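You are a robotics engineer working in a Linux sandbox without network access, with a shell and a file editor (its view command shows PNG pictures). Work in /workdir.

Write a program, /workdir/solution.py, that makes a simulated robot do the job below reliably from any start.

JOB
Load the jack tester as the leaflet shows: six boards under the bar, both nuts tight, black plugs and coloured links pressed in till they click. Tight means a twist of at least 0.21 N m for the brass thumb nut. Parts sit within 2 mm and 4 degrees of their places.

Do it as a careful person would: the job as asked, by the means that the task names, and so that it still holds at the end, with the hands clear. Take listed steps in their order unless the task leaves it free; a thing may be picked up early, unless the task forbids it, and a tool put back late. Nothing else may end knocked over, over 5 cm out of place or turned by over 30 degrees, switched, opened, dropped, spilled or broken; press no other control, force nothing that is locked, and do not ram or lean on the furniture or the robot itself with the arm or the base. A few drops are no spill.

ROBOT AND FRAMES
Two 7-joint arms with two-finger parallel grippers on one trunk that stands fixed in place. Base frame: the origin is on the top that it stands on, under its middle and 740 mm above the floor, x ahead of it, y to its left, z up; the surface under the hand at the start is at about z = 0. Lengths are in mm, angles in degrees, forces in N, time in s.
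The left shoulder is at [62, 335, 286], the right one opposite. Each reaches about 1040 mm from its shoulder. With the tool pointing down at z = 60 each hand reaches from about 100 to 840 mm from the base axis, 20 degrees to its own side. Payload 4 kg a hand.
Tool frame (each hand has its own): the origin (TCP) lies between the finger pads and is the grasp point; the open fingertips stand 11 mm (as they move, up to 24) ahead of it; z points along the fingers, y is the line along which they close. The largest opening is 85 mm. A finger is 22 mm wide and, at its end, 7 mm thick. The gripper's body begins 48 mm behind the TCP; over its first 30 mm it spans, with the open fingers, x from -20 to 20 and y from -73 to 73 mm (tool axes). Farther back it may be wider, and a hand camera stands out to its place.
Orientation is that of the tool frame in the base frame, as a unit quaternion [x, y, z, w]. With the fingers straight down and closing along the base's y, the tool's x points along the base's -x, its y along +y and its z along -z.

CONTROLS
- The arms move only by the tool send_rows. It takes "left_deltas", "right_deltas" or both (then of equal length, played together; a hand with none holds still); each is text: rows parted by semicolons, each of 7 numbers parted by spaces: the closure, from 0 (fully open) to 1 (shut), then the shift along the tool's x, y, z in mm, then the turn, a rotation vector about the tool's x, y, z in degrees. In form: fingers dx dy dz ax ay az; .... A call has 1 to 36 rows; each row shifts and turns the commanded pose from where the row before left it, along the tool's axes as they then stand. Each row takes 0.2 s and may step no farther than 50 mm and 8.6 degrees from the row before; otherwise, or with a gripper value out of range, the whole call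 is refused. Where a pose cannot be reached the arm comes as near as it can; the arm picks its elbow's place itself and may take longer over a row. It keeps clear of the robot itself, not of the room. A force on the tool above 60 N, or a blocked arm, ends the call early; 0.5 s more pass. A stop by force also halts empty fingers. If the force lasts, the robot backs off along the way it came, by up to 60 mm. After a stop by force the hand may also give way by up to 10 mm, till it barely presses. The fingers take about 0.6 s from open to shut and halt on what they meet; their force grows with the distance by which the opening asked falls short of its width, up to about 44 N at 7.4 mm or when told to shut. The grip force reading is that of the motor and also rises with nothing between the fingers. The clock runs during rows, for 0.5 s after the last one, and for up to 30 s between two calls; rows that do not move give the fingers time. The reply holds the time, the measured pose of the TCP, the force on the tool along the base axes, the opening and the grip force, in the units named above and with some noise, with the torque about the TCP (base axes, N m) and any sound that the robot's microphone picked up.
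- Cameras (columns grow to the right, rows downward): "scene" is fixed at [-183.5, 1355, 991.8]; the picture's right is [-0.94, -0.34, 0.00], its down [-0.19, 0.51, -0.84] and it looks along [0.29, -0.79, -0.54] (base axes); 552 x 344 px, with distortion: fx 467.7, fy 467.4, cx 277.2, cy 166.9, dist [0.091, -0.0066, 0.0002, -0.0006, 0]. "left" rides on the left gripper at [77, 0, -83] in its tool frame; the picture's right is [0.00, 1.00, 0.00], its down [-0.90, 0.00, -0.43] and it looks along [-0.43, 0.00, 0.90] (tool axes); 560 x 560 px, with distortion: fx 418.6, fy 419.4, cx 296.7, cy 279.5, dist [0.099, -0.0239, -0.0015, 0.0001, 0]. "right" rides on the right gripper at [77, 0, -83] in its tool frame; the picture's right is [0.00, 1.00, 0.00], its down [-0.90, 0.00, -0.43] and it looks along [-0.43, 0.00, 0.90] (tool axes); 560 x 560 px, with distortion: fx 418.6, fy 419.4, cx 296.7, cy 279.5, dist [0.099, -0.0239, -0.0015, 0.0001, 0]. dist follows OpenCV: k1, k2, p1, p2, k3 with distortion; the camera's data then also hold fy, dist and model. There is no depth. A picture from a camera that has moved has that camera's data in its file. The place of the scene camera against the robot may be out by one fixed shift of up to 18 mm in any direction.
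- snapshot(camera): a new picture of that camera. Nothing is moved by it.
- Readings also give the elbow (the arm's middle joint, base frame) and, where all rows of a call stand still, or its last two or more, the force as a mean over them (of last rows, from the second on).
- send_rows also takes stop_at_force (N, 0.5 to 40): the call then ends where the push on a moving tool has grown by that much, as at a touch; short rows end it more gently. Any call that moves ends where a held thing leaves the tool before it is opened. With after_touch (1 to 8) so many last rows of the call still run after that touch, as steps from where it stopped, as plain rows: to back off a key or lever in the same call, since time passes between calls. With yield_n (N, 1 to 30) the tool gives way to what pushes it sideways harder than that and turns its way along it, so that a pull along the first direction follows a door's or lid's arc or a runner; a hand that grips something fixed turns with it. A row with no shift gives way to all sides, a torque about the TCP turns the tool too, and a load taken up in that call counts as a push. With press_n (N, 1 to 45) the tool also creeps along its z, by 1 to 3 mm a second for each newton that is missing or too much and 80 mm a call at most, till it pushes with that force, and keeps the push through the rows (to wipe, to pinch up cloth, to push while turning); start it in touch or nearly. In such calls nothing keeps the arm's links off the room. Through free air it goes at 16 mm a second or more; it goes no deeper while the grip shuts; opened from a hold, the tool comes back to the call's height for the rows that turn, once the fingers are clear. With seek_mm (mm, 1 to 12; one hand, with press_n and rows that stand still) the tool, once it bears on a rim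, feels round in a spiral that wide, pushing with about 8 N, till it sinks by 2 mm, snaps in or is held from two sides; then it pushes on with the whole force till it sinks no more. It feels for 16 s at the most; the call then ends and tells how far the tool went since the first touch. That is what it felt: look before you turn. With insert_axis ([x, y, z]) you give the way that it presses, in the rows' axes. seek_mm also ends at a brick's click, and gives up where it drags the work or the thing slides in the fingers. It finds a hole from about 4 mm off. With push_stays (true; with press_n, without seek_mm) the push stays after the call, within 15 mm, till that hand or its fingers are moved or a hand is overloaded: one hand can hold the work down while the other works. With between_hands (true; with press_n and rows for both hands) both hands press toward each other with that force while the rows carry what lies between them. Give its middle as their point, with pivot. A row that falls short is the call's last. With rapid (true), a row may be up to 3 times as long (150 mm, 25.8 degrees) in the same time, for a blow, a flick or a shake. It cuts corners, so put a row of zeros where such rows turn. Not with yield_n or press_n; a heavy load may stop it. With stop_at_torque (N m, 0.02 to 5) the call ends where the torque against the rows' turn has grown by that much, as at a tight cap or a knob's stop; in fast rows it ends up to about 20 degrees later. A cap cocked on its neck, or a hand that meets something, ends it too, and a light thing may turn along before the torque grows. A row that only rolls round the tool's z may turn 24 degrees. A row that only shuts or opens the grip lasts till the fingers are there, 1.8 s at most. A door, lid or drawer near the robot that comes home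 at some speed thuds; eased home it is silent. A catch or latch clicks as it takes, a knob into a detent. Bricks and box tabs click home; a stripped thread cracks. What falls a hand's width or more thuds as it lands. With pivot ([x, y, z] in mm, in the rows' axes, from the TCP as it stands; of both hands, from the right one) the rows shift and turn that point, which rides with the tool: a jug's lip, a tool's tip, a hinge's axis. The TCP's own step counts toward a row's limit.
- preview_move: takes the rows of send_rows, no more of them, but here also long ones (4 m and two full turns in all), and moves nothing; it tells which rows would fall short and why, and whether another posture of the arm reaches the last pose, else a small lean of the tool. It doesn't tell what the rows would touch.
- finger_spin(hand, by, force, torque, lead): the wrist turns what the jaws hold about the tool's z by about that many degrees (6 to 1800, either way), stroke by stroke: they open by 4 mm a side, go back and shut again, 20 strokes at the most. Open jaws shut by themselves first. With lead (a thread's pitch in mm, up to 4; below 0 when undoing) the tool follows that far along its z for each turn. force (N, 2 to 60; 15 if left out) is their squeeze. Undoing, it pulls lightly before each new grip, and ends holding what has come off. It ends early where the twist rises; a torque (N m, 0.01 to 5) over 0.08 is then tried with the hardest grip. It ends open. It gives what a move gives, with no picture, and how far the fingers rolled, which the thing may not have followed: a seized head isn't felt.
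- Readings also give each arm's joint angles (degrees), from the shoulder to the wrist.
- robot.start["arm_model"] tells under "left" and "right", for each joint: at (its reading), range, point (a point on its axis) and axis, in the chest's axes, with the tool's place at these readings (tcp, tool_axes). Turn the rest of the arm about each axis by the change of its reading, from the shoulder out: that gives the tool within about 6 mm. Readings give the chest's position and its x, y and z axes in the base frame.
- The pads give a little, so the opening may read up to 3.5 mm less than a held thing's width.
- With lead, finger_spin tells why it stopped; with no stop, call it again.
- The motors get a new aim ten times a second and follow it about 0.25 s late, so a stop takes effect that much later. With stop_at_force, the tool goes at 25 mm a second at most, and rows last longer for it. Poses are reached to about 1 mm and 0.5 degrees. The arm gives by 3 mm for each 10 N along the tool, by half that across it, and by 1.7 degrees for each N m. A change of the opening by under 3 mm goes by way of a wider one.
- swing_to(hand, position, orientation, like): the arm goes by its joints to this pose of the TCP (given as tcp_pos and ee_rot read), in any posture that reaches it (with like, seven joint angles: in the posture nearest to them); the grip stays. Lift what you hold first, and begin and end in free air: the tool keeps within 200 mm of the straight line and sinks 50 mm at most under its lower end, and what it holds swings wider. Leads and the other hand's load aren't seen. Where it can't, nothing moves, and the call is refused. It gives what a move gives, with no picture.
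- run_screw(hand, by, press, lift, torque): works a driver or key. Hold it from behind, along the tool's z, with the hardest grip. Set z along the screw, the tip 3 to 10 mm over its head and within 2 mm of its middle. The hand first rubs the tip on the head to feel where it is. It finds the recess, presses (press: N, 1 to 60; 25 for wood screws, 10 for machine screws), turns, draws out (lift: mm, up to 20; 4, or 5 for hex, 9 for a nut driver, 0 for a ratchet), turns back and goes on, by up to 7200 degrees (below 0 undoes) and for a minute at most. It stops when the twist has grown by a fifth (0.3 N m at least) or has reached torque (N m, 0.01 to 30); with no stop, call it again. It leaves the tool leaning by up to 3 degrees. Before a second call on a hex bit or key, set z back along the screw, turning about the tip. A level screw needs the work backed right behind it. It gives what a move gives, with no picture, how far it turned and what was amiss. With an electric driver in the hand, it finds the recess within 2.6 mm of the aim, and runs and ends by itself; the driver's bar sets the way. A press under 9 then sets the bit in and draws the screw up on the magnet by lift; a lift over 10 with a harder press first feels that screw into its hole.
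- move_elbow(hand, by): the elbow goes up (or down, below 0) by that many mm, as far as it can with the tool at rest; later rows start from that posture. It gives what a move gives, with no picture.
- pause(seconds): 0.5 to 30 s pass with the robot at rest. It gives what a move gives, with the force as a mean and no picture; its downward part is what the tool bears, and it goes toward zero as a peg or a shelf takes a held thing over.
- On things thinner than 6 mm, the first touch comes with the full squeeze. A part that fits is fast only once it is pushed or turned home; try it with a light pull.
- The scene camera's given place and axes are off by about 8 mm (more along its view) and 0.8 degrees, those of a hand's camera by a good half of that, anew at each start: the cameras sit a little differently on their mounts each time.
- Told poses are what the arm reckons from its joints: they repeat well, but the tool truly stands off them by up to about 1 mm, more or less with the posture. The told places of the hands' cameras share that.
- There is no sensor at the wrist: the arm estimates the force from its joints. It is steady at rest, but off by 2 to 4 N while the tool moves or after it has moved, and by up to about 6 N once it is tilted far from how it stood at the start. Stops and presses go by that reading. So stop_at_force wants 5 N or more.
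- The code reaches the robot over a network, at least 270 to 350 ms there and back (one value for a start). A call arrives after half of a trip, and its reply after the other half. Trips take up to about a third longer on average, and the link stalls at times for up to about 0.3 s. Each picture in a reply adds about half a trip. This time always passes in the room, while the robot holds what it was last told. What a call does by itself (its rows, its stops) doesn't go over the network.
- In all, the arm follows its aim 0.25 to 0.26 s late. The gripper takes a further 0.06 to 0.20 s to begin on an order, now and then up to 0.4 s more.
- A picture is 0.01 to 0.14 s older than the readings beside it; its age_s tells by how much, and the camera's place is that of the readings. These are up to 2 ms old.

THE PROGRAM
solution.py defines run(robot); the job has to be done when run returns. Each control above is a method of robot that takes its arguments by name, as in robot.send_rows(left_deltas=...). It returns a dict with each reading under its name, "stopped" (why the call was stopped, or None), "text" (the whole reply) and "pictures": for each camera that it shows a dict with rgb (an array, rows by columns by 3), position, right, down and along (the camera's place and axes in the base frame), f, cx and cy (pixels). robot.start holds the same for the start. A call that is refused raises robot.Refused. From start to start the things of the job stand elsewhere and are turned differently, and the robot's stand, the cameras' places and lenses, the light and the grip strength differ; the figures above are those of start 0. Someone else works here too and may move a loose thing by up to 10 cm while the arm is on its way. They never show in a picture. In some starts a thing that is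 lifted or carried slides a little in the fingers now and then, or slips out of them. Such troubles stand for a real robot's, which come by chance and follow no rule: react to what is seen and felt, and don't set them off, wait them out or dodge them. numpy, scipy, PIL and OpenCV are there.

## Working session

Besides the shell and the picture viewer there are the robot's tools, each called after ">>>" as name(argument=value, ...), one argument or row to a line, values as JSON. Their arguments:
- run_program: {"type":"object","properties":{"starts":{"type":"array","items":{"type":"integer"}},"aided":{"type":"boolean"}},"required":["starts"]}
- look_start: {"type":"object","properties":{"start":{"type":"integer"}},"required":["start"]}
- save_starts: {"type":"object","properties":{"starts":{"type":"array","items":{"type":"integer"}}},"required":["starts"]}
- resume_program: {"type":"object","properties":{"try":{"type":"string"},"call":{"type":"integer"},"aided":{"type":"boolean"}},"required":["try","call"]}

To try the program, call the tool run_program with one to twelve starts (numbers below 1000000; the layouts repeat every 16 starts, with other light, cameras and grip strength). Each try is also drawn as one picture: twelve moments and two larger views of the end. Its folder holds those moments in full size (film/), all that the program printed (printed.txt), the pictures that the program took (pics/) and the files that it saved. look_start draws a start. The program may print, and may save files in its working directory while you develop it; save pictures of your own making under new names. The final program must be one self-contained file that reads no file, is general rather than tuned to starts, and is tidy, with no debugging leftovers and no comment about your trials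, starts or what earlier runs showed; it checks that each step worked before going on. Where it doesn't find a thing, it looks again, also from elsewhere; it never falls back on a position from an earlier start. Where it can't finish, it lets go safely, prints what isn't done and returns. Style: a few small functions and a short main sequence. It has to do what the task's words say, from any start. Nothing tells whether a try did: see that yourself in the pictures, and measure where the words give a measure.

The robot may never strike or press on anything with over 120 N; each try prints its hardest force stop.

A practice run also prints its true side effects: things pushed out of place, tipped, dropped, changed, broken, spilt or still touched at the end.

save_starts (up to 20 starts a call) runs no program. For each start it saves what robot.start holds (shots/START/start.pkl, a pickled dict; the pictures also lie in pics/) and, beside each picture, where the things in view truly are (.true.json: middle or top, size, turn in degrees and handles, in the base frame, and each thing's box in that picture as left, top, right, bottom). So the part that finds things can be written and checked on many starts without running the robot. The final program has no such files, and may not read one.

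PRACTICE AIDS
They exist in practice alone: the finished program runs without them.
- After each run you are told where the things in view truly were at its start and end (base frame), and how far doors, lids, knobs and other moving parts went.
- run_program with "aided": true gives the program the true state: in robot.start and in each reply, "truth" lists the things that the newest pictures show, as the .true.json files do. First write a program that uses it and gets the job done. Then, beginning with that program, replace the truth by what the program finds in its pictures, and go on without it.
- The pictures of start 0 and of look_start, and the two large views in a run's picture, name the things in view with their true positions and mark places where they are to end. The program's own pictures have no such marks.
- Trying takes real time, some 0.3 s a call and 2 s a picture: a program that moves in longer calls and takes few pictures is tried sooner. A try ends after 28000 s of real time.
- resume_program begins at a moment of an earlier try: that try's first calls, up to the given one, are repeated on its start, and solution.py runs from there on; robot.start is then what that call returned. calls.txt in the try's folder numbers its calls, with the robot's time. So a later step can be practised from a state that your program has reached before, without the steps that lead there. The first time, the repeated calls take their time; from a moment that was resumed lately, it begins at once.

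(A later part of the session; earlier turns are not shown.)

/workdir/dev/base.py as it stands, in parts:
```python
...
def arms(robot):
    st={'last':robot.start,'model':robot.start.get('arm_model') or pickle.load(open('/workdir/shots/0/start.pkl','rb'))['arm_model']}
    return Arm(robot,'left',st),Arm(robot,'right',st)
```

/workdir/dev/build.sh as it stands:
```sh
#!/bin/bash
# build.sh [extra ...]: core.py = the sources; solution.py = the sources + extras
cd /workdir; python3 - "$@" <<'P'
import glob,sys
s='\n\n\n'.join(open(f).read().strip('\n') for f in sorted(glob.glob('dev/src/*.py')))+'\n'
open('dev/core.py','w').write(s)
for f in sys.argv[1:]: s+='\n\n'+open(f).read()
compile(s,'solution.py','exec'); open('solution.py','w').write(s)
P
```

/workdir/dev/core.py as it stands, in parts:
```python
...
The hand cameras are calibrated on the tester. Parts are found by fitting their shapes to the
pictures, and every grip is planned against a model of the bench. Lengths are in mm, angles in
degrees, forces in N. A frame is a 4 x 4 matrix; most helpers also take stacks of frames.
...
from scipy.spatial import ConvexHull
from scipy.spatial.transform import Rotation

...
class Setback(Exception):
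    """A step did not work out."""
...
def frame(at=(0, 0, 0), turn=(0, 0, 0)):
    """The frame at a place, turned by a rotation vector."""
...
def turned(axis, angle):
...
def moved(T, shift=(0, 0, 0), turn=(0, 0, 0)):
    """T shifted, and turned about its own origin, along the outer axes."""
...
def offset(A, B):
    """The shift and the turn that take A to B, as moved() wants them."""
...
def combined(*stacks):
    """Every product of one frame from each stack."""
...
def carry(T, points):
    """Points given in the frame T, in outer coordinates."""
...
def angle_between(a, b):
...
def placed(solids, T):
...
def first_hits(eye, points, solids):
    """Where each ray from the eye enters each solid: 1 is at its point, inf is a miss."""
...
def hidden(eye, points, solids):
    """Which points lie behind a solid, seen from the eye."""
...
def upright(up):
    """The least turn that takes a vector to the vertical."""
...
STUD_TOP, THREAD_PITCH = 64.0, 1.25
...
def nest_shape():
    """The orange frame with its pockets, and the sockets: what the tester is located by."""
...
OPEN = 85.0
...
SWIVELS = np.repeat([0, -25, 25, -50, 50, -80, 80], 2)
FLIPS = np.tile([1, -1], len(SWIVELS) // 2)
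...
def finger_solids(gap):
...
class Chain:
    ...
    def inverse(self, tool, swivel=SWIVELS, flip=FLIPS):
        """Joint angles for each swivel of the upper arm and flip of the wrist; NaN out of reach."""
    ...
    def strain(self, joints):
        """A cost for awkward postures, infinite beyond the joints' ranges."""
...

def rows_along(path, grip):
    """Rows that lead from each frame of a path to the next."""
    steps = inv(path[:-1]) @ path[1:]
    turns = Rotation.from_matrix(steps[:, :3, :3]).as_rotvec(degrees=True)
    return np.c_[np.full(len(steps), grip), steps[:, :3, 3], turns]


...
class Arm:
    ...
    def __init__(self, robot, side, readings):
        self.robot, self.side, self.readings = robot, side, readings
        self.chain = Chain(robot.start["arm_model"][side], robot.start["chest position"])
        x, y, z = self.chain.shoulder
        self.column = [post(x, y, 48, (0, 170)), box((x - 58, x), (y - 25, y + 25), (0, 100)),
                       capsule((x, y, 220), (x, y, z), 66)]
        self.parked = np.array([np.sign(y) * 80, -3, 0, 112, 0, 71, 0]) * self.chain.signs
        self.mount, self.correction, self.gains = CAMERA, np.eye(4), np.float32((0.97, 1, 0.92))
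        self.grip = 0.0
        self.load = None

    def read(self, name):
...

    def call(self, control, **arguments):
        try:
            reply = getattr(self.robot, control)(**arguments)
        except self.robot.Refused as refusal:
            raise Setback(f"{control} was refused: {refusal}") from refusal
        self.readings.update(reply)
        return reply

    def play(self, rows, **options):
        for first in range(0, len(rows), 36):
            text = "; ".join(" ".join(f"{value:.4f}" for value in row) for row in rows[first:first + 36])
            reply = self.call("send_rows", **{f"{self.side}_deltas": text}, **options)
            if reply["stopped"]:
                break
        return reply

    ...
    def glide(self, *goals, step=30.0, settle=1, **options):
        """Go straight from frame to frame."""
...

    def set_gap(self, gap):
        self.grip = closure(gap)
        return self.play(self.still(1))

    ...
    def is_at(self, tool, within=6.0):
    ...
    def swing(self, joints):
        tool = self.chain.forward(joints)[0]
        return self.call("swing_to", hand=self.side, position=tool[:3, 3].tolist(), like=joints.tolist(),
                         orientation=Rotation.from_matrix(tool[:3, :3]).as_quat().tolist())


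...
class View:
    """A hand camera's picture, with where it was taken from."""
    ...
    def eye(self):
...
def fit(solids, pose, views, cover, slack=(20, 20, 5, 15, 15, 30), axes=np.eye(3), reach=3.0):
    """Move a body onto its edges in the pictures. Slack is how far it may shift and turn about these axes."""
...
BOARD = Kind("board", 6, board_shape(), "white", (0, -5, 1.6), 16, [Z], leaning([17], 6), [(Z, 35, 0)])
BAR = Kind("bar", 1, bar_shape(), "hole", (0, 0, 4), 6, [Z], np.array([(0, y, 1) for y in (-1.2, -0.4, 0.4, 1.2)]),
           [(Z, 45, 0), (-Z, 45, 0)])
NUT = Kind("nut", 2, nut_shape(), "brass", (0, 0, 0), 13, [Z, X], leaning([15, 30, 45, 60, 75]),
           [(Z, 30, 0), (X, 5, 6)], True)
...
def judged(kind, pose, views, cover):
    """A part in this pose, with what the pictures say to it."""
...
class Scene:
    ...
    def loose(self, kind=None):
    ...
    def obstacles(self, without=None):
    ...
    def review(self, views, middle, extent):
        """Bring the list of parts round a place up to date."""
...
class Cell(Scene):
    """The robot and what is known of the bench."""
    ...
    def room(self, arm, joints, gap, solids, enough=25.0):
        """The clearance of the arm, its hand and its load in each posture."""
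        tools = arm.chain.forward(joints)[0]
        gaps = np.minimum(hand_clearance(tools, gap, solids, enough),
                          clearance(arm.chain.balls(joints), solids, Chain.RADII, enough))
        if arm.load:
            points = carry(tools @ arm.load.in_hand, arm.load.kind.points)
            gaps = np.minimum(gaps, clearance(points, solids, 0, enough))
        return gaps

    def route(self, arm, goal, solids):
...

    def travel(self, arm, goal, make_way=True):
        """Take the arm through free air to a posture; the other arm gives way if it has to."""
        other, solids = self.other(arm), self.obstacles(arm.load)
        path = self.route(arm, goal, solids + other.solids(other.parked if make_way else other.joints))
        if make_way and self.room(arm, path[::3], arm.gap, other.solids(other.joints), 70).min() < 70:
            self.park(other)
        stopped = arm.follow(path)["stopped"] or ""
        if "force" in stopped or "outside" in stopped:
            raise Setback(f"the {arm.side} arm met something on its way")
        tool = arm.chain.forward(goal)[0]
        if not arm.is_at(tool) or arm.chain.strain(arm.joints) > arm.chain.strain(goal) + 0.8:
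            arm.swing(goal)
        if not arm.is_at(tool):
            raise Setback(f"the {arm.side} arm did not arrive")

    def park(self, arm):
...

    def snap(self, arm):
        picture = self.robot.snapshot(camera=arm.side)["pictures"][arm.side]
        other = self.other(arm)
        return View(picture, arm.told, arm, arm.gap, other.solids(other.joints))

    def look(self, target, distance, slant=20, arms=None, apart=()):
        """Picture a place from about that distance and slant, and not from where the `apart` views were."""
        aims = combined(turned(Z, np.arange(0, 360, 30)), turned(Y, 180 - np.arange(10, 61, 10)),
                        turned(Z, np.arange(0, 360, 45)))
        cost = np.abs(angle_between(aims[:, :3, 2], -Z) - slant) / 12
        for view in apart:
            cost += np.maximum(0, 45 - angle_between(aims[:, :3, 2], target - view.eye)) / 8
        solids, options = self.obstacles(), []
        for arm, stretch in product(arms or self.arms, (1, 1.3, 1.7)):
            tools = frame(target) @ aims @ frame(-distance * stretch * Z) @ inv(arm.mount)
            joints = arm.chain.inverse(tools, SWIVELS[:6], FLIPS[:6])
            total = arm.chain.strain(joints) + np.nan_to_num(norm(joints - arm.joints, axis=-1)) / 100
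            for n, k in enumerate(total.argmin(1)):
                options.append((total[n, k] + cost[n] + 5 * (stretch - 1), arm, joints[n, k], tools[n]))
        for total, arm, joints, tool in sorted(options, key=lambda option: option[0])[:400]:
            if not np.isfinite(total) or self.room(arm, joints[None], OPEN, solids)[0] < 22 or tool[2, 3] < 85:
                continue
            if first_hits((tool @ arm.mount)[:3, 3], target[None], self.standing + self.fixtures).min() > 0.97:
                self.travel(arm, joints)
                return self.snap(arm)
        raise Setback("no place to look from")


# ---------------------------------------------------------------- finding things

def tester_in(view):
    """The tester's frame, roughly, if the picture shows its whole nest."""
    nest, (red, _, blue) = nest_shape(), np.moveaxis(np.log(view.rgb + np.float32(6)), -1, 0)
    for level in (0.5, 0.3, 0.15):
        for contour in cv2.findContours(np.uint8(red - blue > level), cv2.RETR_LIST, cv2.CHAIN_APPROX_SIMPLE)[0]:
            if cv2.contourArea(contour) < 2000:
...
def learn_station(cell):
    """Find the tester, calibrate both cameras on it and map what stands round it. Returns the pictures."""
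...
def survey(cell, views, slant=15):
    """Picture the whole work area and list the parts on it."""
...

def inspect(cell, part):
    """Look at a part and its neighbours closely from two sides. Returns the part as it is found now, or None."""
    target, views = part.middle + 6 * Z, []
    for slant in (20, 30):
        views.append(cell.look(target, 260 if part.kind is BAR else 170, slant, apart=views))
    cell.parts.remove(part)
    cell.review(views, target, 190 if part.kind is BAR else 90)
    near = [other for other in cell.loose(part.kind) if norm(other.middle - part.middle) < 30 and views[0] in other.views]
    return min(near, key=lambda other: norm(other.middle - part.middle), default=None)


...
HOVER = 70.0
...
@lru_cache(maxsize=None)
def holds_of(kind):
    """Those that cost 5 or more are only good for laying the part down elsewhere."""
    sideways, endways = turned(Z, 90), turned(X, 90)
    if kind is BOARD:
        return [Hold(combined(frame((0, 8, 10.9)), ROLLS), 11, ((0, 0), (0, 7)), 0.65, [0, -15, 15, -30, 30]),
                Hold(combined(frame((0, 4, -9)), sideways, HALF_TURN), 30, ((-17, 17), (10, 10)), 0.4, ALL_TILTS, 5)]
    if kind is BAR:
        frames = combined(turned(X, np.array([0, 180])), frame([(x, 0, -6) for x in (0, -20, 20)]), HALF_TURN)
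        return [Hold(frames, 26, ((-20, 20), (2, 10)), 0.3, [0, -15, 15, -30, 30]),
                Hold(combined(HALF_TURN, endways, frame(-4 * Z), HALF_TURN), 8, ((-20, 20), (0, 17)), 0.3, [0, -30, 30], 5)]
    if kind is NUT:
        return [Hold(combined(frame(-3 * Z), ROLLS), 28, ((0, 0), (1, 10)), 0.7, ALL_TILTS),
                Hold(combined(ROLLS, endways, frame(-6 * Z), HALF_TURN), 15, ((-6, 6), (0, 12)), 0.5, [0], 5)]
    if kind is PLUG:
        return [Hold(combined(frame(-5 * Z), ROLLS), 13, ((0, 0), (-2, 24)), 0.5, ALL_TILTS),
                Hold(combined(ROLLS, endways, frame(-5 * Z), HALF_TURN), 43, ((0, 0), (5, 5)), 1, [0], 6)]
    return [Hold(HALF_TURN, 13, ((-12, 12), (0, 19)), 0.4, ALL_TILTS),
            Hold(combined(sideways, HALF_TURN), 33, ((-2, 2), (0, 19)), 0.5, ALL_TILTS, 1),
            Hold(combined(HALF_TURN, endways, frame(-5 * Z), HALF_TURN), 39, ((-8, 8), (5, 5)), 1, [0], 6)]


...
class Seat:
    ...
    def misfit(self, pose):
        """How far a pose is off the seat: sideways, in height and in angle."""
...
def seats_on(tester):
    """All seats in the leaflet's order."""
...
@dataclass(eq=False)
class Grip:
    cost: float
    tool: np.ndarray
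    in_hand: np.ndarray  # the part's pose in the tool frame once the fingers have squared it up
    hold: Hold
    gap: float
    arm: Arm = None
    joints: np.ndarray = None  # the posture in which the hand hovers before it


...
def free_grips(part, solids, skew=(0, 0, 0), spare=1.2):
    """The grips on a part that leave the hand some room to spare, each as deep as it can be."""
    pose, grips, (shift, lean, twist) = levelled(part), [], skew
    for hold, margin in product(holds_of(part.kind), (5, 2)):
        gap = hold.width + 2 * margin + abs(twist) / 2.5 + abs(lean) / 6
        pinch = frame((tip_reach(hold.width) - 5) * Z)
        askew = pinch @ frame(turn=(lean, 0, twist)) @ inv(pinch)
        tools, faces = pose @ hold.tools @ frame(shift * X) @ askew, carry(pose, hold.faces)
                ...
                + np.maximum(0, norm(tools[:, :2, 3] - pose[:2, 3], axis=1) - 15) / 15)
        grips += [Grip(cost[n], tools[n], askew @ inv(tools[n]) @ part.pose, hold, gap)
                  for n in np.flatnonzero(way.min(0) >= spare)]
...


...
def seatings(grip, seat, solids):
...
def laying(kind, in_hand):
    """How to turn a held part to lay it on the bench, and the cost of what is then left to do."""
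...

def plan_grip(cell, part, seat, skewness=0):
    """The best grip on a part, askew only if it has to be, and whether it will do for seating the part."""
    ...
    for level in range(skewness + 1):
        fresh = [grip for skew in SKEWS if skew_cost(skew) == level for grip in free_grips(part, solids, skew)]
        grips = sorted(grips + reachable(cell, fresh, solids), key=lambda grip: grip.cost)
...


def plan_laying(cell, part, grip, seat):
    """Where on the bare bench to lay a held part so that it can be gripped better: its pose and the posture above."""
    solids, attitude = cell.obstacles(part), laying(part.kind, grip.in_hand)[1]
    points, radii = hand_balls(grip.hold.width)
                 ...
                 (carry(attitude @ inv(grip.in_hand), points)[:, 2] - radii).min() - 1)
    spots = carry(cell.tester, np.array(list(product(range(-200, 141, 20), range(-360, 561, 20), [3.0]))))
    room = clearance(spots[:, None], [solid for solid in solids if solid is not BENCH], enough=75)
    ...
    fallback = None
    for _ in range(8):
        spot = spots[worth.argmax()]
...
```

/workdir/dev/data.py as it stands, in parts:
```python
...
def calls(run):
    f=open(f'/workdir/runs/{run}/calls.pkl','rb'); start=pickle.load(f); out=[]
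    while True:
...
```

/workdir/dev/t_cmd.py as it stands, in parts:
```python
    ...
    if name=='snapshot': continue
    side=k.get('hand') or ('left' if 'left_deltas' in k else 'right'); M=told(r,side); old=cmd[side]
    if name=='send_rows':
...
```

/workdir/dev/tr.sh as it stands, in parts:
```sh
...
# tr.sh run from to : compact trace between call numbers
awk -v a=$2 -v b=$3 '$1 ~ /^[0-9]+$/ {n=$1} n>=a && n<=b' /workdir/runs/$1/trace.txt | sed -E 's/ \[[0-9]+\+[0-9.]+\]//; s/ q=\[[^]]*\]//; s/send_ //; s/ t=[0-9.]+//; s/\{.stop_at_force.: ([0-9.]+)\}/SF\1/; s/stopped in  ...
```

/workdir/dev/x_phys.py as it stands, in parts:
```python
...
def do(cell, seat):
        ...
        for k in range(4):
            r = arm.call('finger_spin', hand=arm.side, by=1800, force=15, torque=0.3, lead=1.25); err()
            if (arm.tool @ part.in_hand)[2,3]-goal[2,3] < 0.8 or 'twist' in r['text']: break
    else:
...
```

```bash
cd /workdir/dev && cat > ed.py <<'E'
import glob
def sub(n,a,b,count=1):
    p=glob.glob(f'/workdir/dev/src/{n}*.py')[0]; s=open(p).read()
    assert a in s,(n,a); assert count!=1 or s.count(a)==1,(n,a,s.count(a))
    open(p,'w').write(s.replace(a,b))
def cut(n,a,b,new):
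    """replace from a up to (not including) b; b=None: to the end"""
    p=glob.glob(f'/workdir/dev/src/{n}*.py')[0]; s=open(p).read()
    i=s.index(a); j=len(s) if b is None else s.index(b,i+1)
    open(p,'w').write(s[:i]+new+s[j:])
E
python3 - <<'E'
from ed import *
sub(70,'''class Grip:
    cost: float
''','''class Grip:
    part: Part
    cost: float
''')
sub(70,"Grip(cost[n], tools[n]","Grip(part, cost[n], tools[n]")
sub(70,"def plan_laying(cell, part, grip, seat):","def plan_laying(cell, grip, seat):")
sub(70,"    solids, attitude = cell.obstacles(part), laying(","    part = grip.part\n    solids, attitude = cell.obstacles(part), laying(")
sub(70,"range(-200, 141, 20), range(-360, 561, 20)","range(-200, 261, 20), range(-560, 561, 20)")
sub(70,"for _ in range(8):","for _ in range(16):")
sub(70,"free_grips(part, solids, skew)]","free_grips(part, solids, skew, spare)]")
sub(70,"def plan_grip(cell, part, seat, skewness=0):","def plan_grip(cell, part, seat, skewness=0, spare=1.2):")
sub(30,"self.grip","self.fingers",0)
sub(30,"def rows_along(path, grip):","def rows_along(path, fingers):")
sub(30,"np.full(len(steps), grip)","np.full(len(steps), fingers)")
sub(30,'''        self.load = None
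''','''        self.load, self.sounds = None, []
''')
sub(30,'''        self.readings.update(reply)
        return reply
''','''        self.readings.update(reply)
        self.sounds += [reply["heard"]] if reply.get("heard") else []
        if self.load:
            part, width = self.load.part, self.load.hold.width
            part.pose = self.tool @ self.load.in_hand
            if self.gap < min(width - 4, 9):
                self.load = None
                raise Setback(f"the {part.kind.name} slipped out of the fingers")
        return reply
''')
sub(30,'''    def set_gap(self, gap):''','''    def shift(self, by, **options):
        return self.glide(moved(self.tool, by), **options)

    def line_up(self, goal):
        """Come as near to a frame close by as the play in the joints allows."""
        for gain in (1, 0.7, 0.6, 0.5, 0.5):
            shift, turn = offset(self.tool, goal)
            if norm(shift * (1, 1, 0.4)) < 0.35 and norm(turn) < 0.4:
                break
            self.glide(moved(self.tool, gain * shift, gain * turn), step=12, settle=2)

    def set_gap(self, gap):''')
sub(60,"carry(tools @ arm.load.in_hand, arm.load.kind.points)","carry(tools @ arm.load.in_hand, arm.load.part.kind.points)")
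cut(60,"    def travel(self","        stopped = arm.follow",'''    def travel(self, arm, goal, make_way=True):
        """Take the arm through free air to a posture; the other arm gives way if it has to and holds nothing."""
        other, solids = self.other(arm), self.obstacles(arm.load and arm.load.part)
        make_way = make_way and not other.load
        path = self.route(arm, goal, solids + other.solids(other.parked if make_way else other.joints))
        if make_way and self.room(arm, path[::3], arm.gap, other.solids(other.joints), 70).min() < 70:
            self.park(other)
''')
cut(60,"    def snap(self",None,'''    def snap(self, arm):
        picture = self.robot.snapshot(camera=arm.side)["pictures"][arm.side]
        return View(picture, arm.told, arm, arm.gap, self.other(arm).silhouette())

    def anchored(self, view):
        """A picture of the tester, with the camera's place corrected by where it shows the nest."""
        cover = [solid for part in self.parts for solid in part.solids()]
        seen = fit(nest_shape(), self.tester, [view], cover, (0.6, 0.6, 0.3, 0.02, 0.02, 0.1), reach=2)
        view.told = inv(view.arm.correction) @ self.tester @ inv(seen) @ view.tool
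        return view

    def look(self, target, distance, slant=20, arms=None, apart=(), drawback=lambda sights: 0):
        """Picture a place from about that distance and slant, and not from where the `apart` views were."""
        sights = combined(turned(Z, np.arange(0, 360, 30)), turned(Y, 180 - np.arange(10, 61, 10)))
        cost = np.abs(angle_between(sights[:, :3, 2], -Z) - slant) / 12 + drawback(sights[:, :3, 2])
        for view in apart:
            cost += np.maximum(0, 45 - angle_between(sights[:, :3, 2], target - view.eye)) / 8
        aims, cost = combined(sights, turned(Z, np.arange(0, 360, 45))), np.repeat(cost, 8)
        busy = [solid for arm in self.arms if arm.load for solid in arm.solids(arm.joints)]
        solids, options = self.obstacles(), []
        for arm, stretch in product(arms or self.arms, (1, 1.3, 1.7)):
            tools = frame(target) @ aims @ frame(-distance * stretch * Z) @ inv(arm.mount)
            joints = arm.chain.inverse(tools, SWIVELS[:6], FLIPS[:6])
            total = arm.chain.strain(joints) + np.nan_to_num(norm(joints - arm.joints, axis=-1)) / 100
            for n, k in enumerate(total.argmin(1)):
                options.append((total[n, k] + cost[n] + 5 * (stretch - 1), arm, joints[n, k], tools[n]))
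        for total, arm, joints, tool in sorted(options, key=lambda option: option[0])[:400]:
            if not np.isfinite(total) or tool[2, 3] < 85 or self.room(arm, joints[None], OPEN, busy, 50)[0] < 50:
                continue
            in_sight = first_hits((tool @ arm.mount)[:3, 3], target[None], self.standing + self.fixtures).min() > 0.97
            if in_sight and self.room(arm, joints[None], OPEN, solids)[0] > 22:
                self.travel(arm, joints)
                return self.snap(arm)
        raise Setback("no place to look from")
''')
sub(30,'''    def call(self, control''','''    def silhouette(self):
        return self.solids(self.joints)[:-1] + placed(finger_solids(round(self.gap)), self.tool)

    def call(self, control''')
cut(65,"def inspect(cell",None,'''def look_round(cell, place, distance, extent):
    """Look at a place from two sides and update what is known of the parts round it. Returns the pictures."""
    views = []
    for slant in (20, 30):
        views.append(cell.look(place, distance, slant, apart=views))
    cell.review(views, place, extent)
    return views


def inspect(cell, part):
    """The part as a close look finds it now."""
    place, (distance, extent) = part.middle + 6 * Z, (260, 190) if part.kind is BAR else (170, 90)
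    views = look_round(cell, place, distance, extent)
    cell.parts = [other for other in cell.parts if other is not part]
    near = [other for other in cell.loose(part.kind) if norm(other.middle - place) < 35 and set(views) & set(other.views)]
    if not near:
        look_round(cell, place, 330, 180)
        raise Setback(f"no {part.kind.name} is where one was expected")
    return min(near, key=lambda other: norm(other.middle - place))


def watch_load(cell, arm):
    """Pictures of a held part: by its own hand's camera and, if there is room, by the other hand's from the side."""
    part, views = arm.load.part, [cell.snap(arm)]
    points = carry(part.pose, part.kind.points[::1 + len(part.kind.points) // 150])
    distance, hand = 300 if part.kind is BAR else 220, arm.silhouette()

    def drawback(sights):
        unseen = np.array([hidden(part.middle - distance * sight, points, hand).mean() for sight in sights])
        return 8 * unseen + 5 * np.maximum(0, 0.6 - np.abs(sights @ arm.tool[:3, 1]))

    with suppress(Setback):
        views.append(cell.look(part.middle, distance, 55, [cell.other(arm)], views, drawback))
    return [cell.anchored(view) for view in views]


def measure_load(cell, arm, views):
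    """Find how the part now sits between the fingers."""
    grip, kind, cover = arm.load, arm.load.part.kind, cell.cover()
    slack = (3, 0.5, 3, 0.5, 6, 4 if kind is BOARD else 0.5)
    found = judged(kind, fit(kind.shape, arm.tool @ grip.in_hand, views, cover, slack, arm.tool[:3, :3], 2.5), views, cover)
    if found.score > 0.3:
        grip.in_hand = inv(arm.tool) @ found.pose
    return found
''')
E
cat > src/80_handle.py <<'E'
# ---------------------------------------------------------------- handling parts

TIGHT = 0.32  # N m


def back_off(arm):
    arm.glide(arm.tool @ frame(-HOVER * Z), step=15)
    arm.set_gap(OPEN)


def let_go(arm):
    arm.load = None
    arm.set_gap(min(arm.gap + 7, OPEN))
    back_off(arm)


def take_hold(cell, grip):
    """Close the fingers on a part, and check by the opening that they have it."""
    arm = grip.arm
    cell.failed_grips.append(grip.tool)
    cell.travel(arm, grip.joints)
    arm.set_gap(grip.gap)
    arm.line_up(grip.tool @ frame(-40 * Z))
    arm.shift(40 * grip.tool[:3, 2], step=4, stop_at_force=8)
    if arm.is_at(grip.tool, 3):
        arm.set_gap(0)
        if abs(arm.gap - grip.hold.width) < 2 + (grip.gap - grip.hold.width) / 5:
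            cell.failed_grips.pop()
            return
        arm.set_gap(grip.gap)
    back_off(arm)
    raise Setback(f"the fingers did not get the {grip.part.kind.name}")


def lift(grip):
    arm = grip.arm
    arm.load = grip
    if arm.shift(12 * Z, step=3, settle=0, stop_at_force=25)["stopped"]:
        let_go(arm)
        raise Setback(f"the {grip.part.kind.name} does not come free")
    arm.shift(45 * Z, step=12)


def lay_down(cell, arm, seat):
    """Put the held part on the bare bench, turned so that it is easy to take from there."""
    part = arm.load.part
    pose, joints = plan_laying(cell, arm.load, seat)
    cell.travel(arm, joints)
    arm.glide(pose @ inv(arm.load.in_hand), step=4, stop_at_force=6)
    let_go(arm)
    part.pose = pose


def height_over(arm, goal):
    return arm.load.part.pose[2, 3] - goal[2, 3]


def lower(arm, goal):
    """Lower the held part till it bears on something; returns how far short of its goal that is."""
    arm.shift(-(height_over(arm, goal) + 2) * Z, step=1.5, settle=2, stop_at_force=6)
    return height_over(arm, goal)


def set_in(cell, arm, goal):
    return lower(arm, goal) < 1.7


def click_in(cell, arm, goal):
    idle, arm.sounds = arm.read("force")[2], []
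    if lower(arm, goal) > 8:
        return False
    for _ in range(12):
        if "snap" in arm.sounds or abs(arm.read("force")[2] - idle) > 28:
            break
        arm.shift(-1.5 * Z, settle=2)
    return "snap" in arm.sounds


def screw_on(cell, arm, goal):
    if not 4 < lower(arm, goal) < 10.5:
        return False
    cell.park(cell.other(arm))
    grip, arm.load = arm.load, None
    tighten(grip, goal)
    return True


def tighten(grip, goal):
    """Spin a nut down its stud till the twist is high enough."""
    arm = grip.arm
    for _ in range(5):
        reply = arm.call("finger_spin", hand=arm.side, by=1800, force=15, torque=TIGHT, lead=THREAD_PITCH)
        pose = arm.tool @ grip.in_hand
        if reply["stopped"] or pose[2, 3] < goal[2, 3] - 1:
            break
        arm.line_up(frame((*goal[:2, 3], pose[2, 3])) @ upright(pose[:3, 2]) @ frame(-pose[:3, 3]) @ arm.tool)
    grip.part.pose = goal
    if "torque asked" not in (reply["stopped"] or ""):
        let_go(arm)
        raise Setback("the nut did not come tight")


def put_in(cell, arm, seat):
    """Carry the held part to its seat and make it fast there."""
    grip, solids = arm.load, cell.obstacles(arm.load.part)
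    fasten = {BOARD: set_in, BAR: set_in, NUT: screw_on}.get(seat.kind, click_in)
    for miss in ((0, 0, 0), (0, 0, 0), (1.2, 0, 0), (-1.2, 0, 0)):
        ways = seatings(replace(grip, joints=arm.joints), seat, solids)
        if not ways:
            break
        _, goal, joints = ways[0]
        cell.travel(arm, joints)
        measure_load(cell, arm, watch_load(cell, arm))
        arm.line_up(moved(goal, seat.height * Z) @ inv(grip.in_hand) @ frame(miss))
        if fasten(cell, arm, goal):
            grip.part.pose = goal
            return let_go(arm)
        arm.shift(seat.height * Z, step=4)
    raise Setback(f"the {seat.kind.name} did not go in")


def is_seated(cell, seat, part, views):
    """Whether the pictures show a part in its seat."""
    cover, views = cell.cover(part), [cell.anchored(view) for view in views]
    found = judged(part.kind, fit(part.kind.shape, part.pose, views, cover, (2, 2, 2, 3, 3, 5)), views, cover)
    return found.score > 0.4 and (seat.misfit(found.pose) < (1.5, 1.9, 4)).all()


def confirm(cell, seat, part):
    """Check a part that was just put in, from other sides if the first look leaves doubt."""
    views = [cell.snap(arm) for arm in cell.arms]
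    for slant in (35, 50, None):
        if is_seated(cell, seat, part, views[-2:]):
            seat.part, part.seated = part, True
            return
        for _ in range(2 if slant else 0):
            views.append(cell.look(part.middle + 10 * Z, 280 if part.kind is BAR else 190, slant, apart=views[2:]))
    raise Setback(f"the {seat.kind.name} is not seen in its place")
E
cat > src/90_job.py <<'E'
# ---------------------------------------------------------------- the job

def choose(cell, seat):
    """The loose part that is easiest to take to a seat; the bench is searched again if none is known."""
    for slant in (30, 15, 45):
        if not cell.loose(seat.kind):
            survey(cell, [], slant)
    if not cell.loose(seat.kind):
        raise Setback(f"no loose {seat.kind.name} is in sight")

    def effort(part):
        grip, direct = plan_grip(cell, part, seat)
        return (grip.cost if grip else 30) + 8 * (not direct) + 30 * max(0, 0.7 - part.score)

    return min(cell.loose(seat.kind), key=effort)


def take(cell, part, seat):
    """Pick a part up. Returns the arm that has it, and whether the grip will do for seating it."""
    for spare in (1.2, 0.3):
        grip, direct = plan_grip(cell, part, seat, 4, spare)
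        if grip:
            take_hold(cell, grip)
            lift(grip)
            return grip.arm, direct
    raise Setback(f"there is no room to grip the {part.kind.name}")


def fill(cell, seat):
    part = choose(cell, seat)
    for _ in range(4):
        part = inspect(cell, part)
        arm, direct = take(cell, part, seat)
        if direct:
            put_in(cell, arm, seat)
            return confirm(cell, seat, part)
        lay_down(cell, arm, seat)


def empty_hands(cell, seat):
    for arm in cell.arms:
        with suppress(Setback):
            if arm.load:
                lay_down(cell, arm, seat)
        if arm.fingers:
            let_go(arm)


def run(robot):
    cell = Cell(robot)
    survey(cell, learn_station(cell))
    seats = seats_on(cell.tester)
    for seat in seats:
        for _ in range(6):
            try:
                fill(cell, seat)
            except Setback as setback:
                print(setback)
                empty_hands(cell, seat)
            if seat.part:
                break
        else:
            if seat.kind is BAR:
                break
    for arm in cell.arms:
        cell.park(arm)
    print("Not done:", [seat.kind.name for seat in seats if not seat.part])
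E
cat > x_log.py <<'E'
import pickle as _pk, time as _tm, sys as _sys
_sys.path.insert(0, '/workdir/dev')
import harness as _h
_run = run
def run(robot): _h.main(globals(), _run, robot)
E
cat > harness.py <<'E'
"""dev only: trace, state snapshots (states/N_name.pkl), resume"""
import pickle,time,builtins,os,io,sys,glob,traceback
import numpy as np, cv2
class P(pickle.Pickler):
    def persistent_id(s,o):
        n=type(o).__name__
        if n=='Kind': return ('kind',o.name)
        if n=='Hold': return ('hold',)+next((k.name,i) for k in s.G['KINDS'] for i,h in enumerate(s.G['holds_of'](k)) if h is o)
        if n=='Logged': return ('robot',)
        if isinstance(o,type) and s.G.get(o.__name__) is o and o.__name__!='Rotation': return ('class',o.__name__)
        if isinstance(o,np.ndarray) and o.ndim==3 and o.dtype==np.uint8: return ('rgb',s.files[id(o)])
class U(pickle.Unpickler):
    def persistent_load(s,p):
        K={k.name:k for k in s.G['KINDS']}
        if p[0]=='kind': return K[p[1]]
        if p[0]=='hold': return s.G['holds_of'](K[p[1]])[p[2]]
        if p[0]=='robot': return s.robot
        if p[0]=='class': return s.G[p[1]]
        return p[1]
FILES={}
def lazy(G):
    V=G['View']
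    def get(v):
        r=v.__dict__['rgb']
        if isinstance(r,str):
            v.file=f=r; r=v.__dict__['rgb']=cv2.GaussianBlur(np.load(f),(0,0),0.6); FILES[id(r)]=f
        return r
    V.rgb=property(get,lambda v,x:v.__dict__.__setitem__('rgb',x))
def load(f,G,robot=None):
    lazy(G); u=U(open(f,'rb')); u.G=G; u.robot=robot; return u.load()
class Logged:
    def __init__(s,robot):
        s._r=robot; s.start=robot.start; s.Refused=robot.Refused; s._f=open('trace.txt','w'); s._n=0; s._t=time.time(); s._p=open('calls.pkl','wb'); s.last=None; s.truth=None
        if 'arm_model' not in s.start: s.start=dict(s.start,arm_model=pickle.load(open('/workdir/shots/0/start.pkl','rb'))['arm_model'])
        pickle.dump({k:v for k,v in s.start.items() if k!='pictures'},s._p)
    def note(s,*a): print('      #',*a,file=s._f,flush=True)
    def __getattr__(s,name):
        if name.startswith('__'): raise AttributeError(name)
        def f(**k):
            if os.path.exists('/workdir/STOP') or time.time()-s._t>LIMIT: raise KeyboardInterrupt
            s._n+=1; t=time.time()
            try: r=getattr(s._r,name)(**k)
            except s.Refused as e:
                s._n-=1; print(name,'REFUSED',e,file=s._f,flush=True); pickle.dump((name,k,str(e)),s._p); raise
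            side=k.get('hand') or k.get('camera') or ('left' if 'left_deltas' in k else 'right')
            o={a:b for a,b in k.items() if a not in('hand','camera','left_deltas','right_deltas','like','position','orientation')}
            line=f"{s._n} [{t-s._t:.0f}+{time.time()-t:.1f}] {name[:5]} {side[0]}"
            if name=='send_rows': line+=f" n={k[side+'_deltas'].count(';')+1}"
            if 'time' in r:
                ex=[l for l in r['text'].split('\n') if not l.startswith(('time','left_','right_','chest','truth')) and 'joints allow' not in l]
                line+=f" {o or ''} t={r['time']} p={r[side+'_tcp_pos']} F={r[side+'_force']} gap={r[side+'_finger_gap']}/{r[side+'_grasp_force']} q={[round(v) for v in r[side+'_joint angles']]} {' | '.join(ex)}"
            print(line.replace(', ',','),file=s._f,flush=True)
            if name=='snapshot':
                s.last=os.path.abspath(f'raw/{s._n}.npy'); np.save(s.last,r['pictures'][side]['rgb']); s.truth=r.get('truth')
            pickle.dump((name,k,{a:b for a,b in r.items() if a!='pictures'}),s._p); s._p.flush()
            return r
        return f
LIMIT=float(open('/workdir/dev/limit').read())
def main(G,run,robot):
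    cv2.setNumThreads(1)
    r=Logged(robot); os.makedirs('raw',exist_ok=True); os.makedirs('states',exist_ok=True)
    def pr(*a):
        r.note('PRINT',*a)
        if not G.get('QUIET',True) or str(a[0]).startswith(('Not','The')): builtins.print(*a)
    G['print']=pr; G['note']=r.note; np.set_printoptions(precision=1,suppress=True,linewidth=200)
    init=G['View'].__init__
    def vinit(v,*a): init(v,*a); FILES[id(v.rgb)]=r.last; v.truth=r.truth; v.n=r._n
    G['View'].__init__=vinit
    vec=lambda T:np.concatenate(G['offset'](np.eye(4),T)); off=lambda A,B:np.concatenate(G['offset'](A,B))
    def save(name,*o):
        p=P(open(f'states/{r._n}_{name}.pkl','wb')); p.G=G; p.files=FILES; p.dump(o)
    def desc(cell,p): return f"{p.kind.name}{(p.pose-cell.tester)[:3,3].round().astype(int).tolist()}t{G['angle_between'](p.pose[:3,2],G['Z']):.0f}s{p.score:.2f}".replace(' ','')
    def wrap(owner,name,before=None,after=None,keep=True):
        d=G if owner is None else None
        f=G.get(name) if d else getattr(G[owner],name,None)
        if f is None: return
        def g(*a,**k):
            if keep: save(name,*a)
            b=before(*a) if before else None
            if isinstance(b,str): r.note(name,b)
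            res=f(*a,**k)
            if after: r.note(name,'->',after(res,b,*a))
            return res
        if d: G[name]=g
        else: setattr(G[owner],name,g)
    exec(open('/workdir/dev/hooks.py').read(),dict(G,G=G,wrap=wrap,desc=desc,vec=vec,off=off,r=r))
    c=time.process_time()
    try: run(r)
    except KeyboardInterrupt: builtins.print('CUT OFF by the harness')
    except Exception: r.note(traceback.format_exc()); raise
    builtins.print('real %.0f s, cpu %.0f s'%(time.time()-r._t,time.process_time()-c))
E
cat > hooks.py <<'E'
wrap(None,'fill',lambda cell,seat:f"=== {seat.kind.name} y={(seat.poses[0]-cell.tester)[1,3]:.0f}")
wrap(None,'survey',None,lambda res,b,cell,*a:' '.join(desc(cell,p) for p in cell.loose()))
wrap('Scene','find_parts')
wrap('Scene','review',lambda cell,*a:list(cell.parts),lambda res,b,cell,*a:' '.join(['-'+desc(cell,p) for p in b if not any(q.kind is p.kind and norm(q.middle-p.middle)<6 for q in cell.parts)]+['+'+desc(cell,p) for p in cell.parts if not any(q.kind is p.kind and norm(q.middle-p.middle)<6 for q in b)]))
wrap(None,'take',lambda cell,part,seat:desc(cell,part))
wrap(None,'take_hold',lambda cell,g:f"{g.arm.side} w{g.hold.width} gap{g.gap:.0f} cost{g.cost:.1f} tilt{angle_between(g.tool[:3,2],-Z):.0f} skew{vec(g.in_hand@inv(g.part.pose)@g.tool)[[3,5]]} at{g.tool[:3,3]}",keep=False)
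wrap(None,'lay_down',lambda cell,arm,seat:'')
wrap(None,'put_in')
wrap(None,'measure_load',lambda cell,arm,views:arm.load.in_hand,lambda res,b,cell,arm,views:f"{arm.load.part.kind.name} lean{angle_between(arm.tool[:3,2],-Z):.0f} nv{len(views)} s{res.score:.2f} {off(b,inv(arm.tool)@res.pose)}")
wrap(None,'lower',None,lambda res,b,arm,goal:f"{off(goal,arm.load.part.pose)}",keep=False)
wrap('Seat','misfit',None,lambda res,*a:res,keep=False)
wrap(None,'is_seated',None,lambda res,*a:res)
E
echo 3300 > limit; ./build.sh dev/x_log.py; python3 -m pyflakes core.py 2>/dev/null
```

```text
(no output)
```

```bash
cd /workdir/dev && python3 - <<'E'
from ed import *
sub(65,"    views = look_round(cell, place, distance, extent)\n","    part.score, part.evidence = 0, -np.inf\n    views = look_round(cell, place, distance, extent)\n")
E
./build.sh dev/x_log.py
```

```text
(no output)
```

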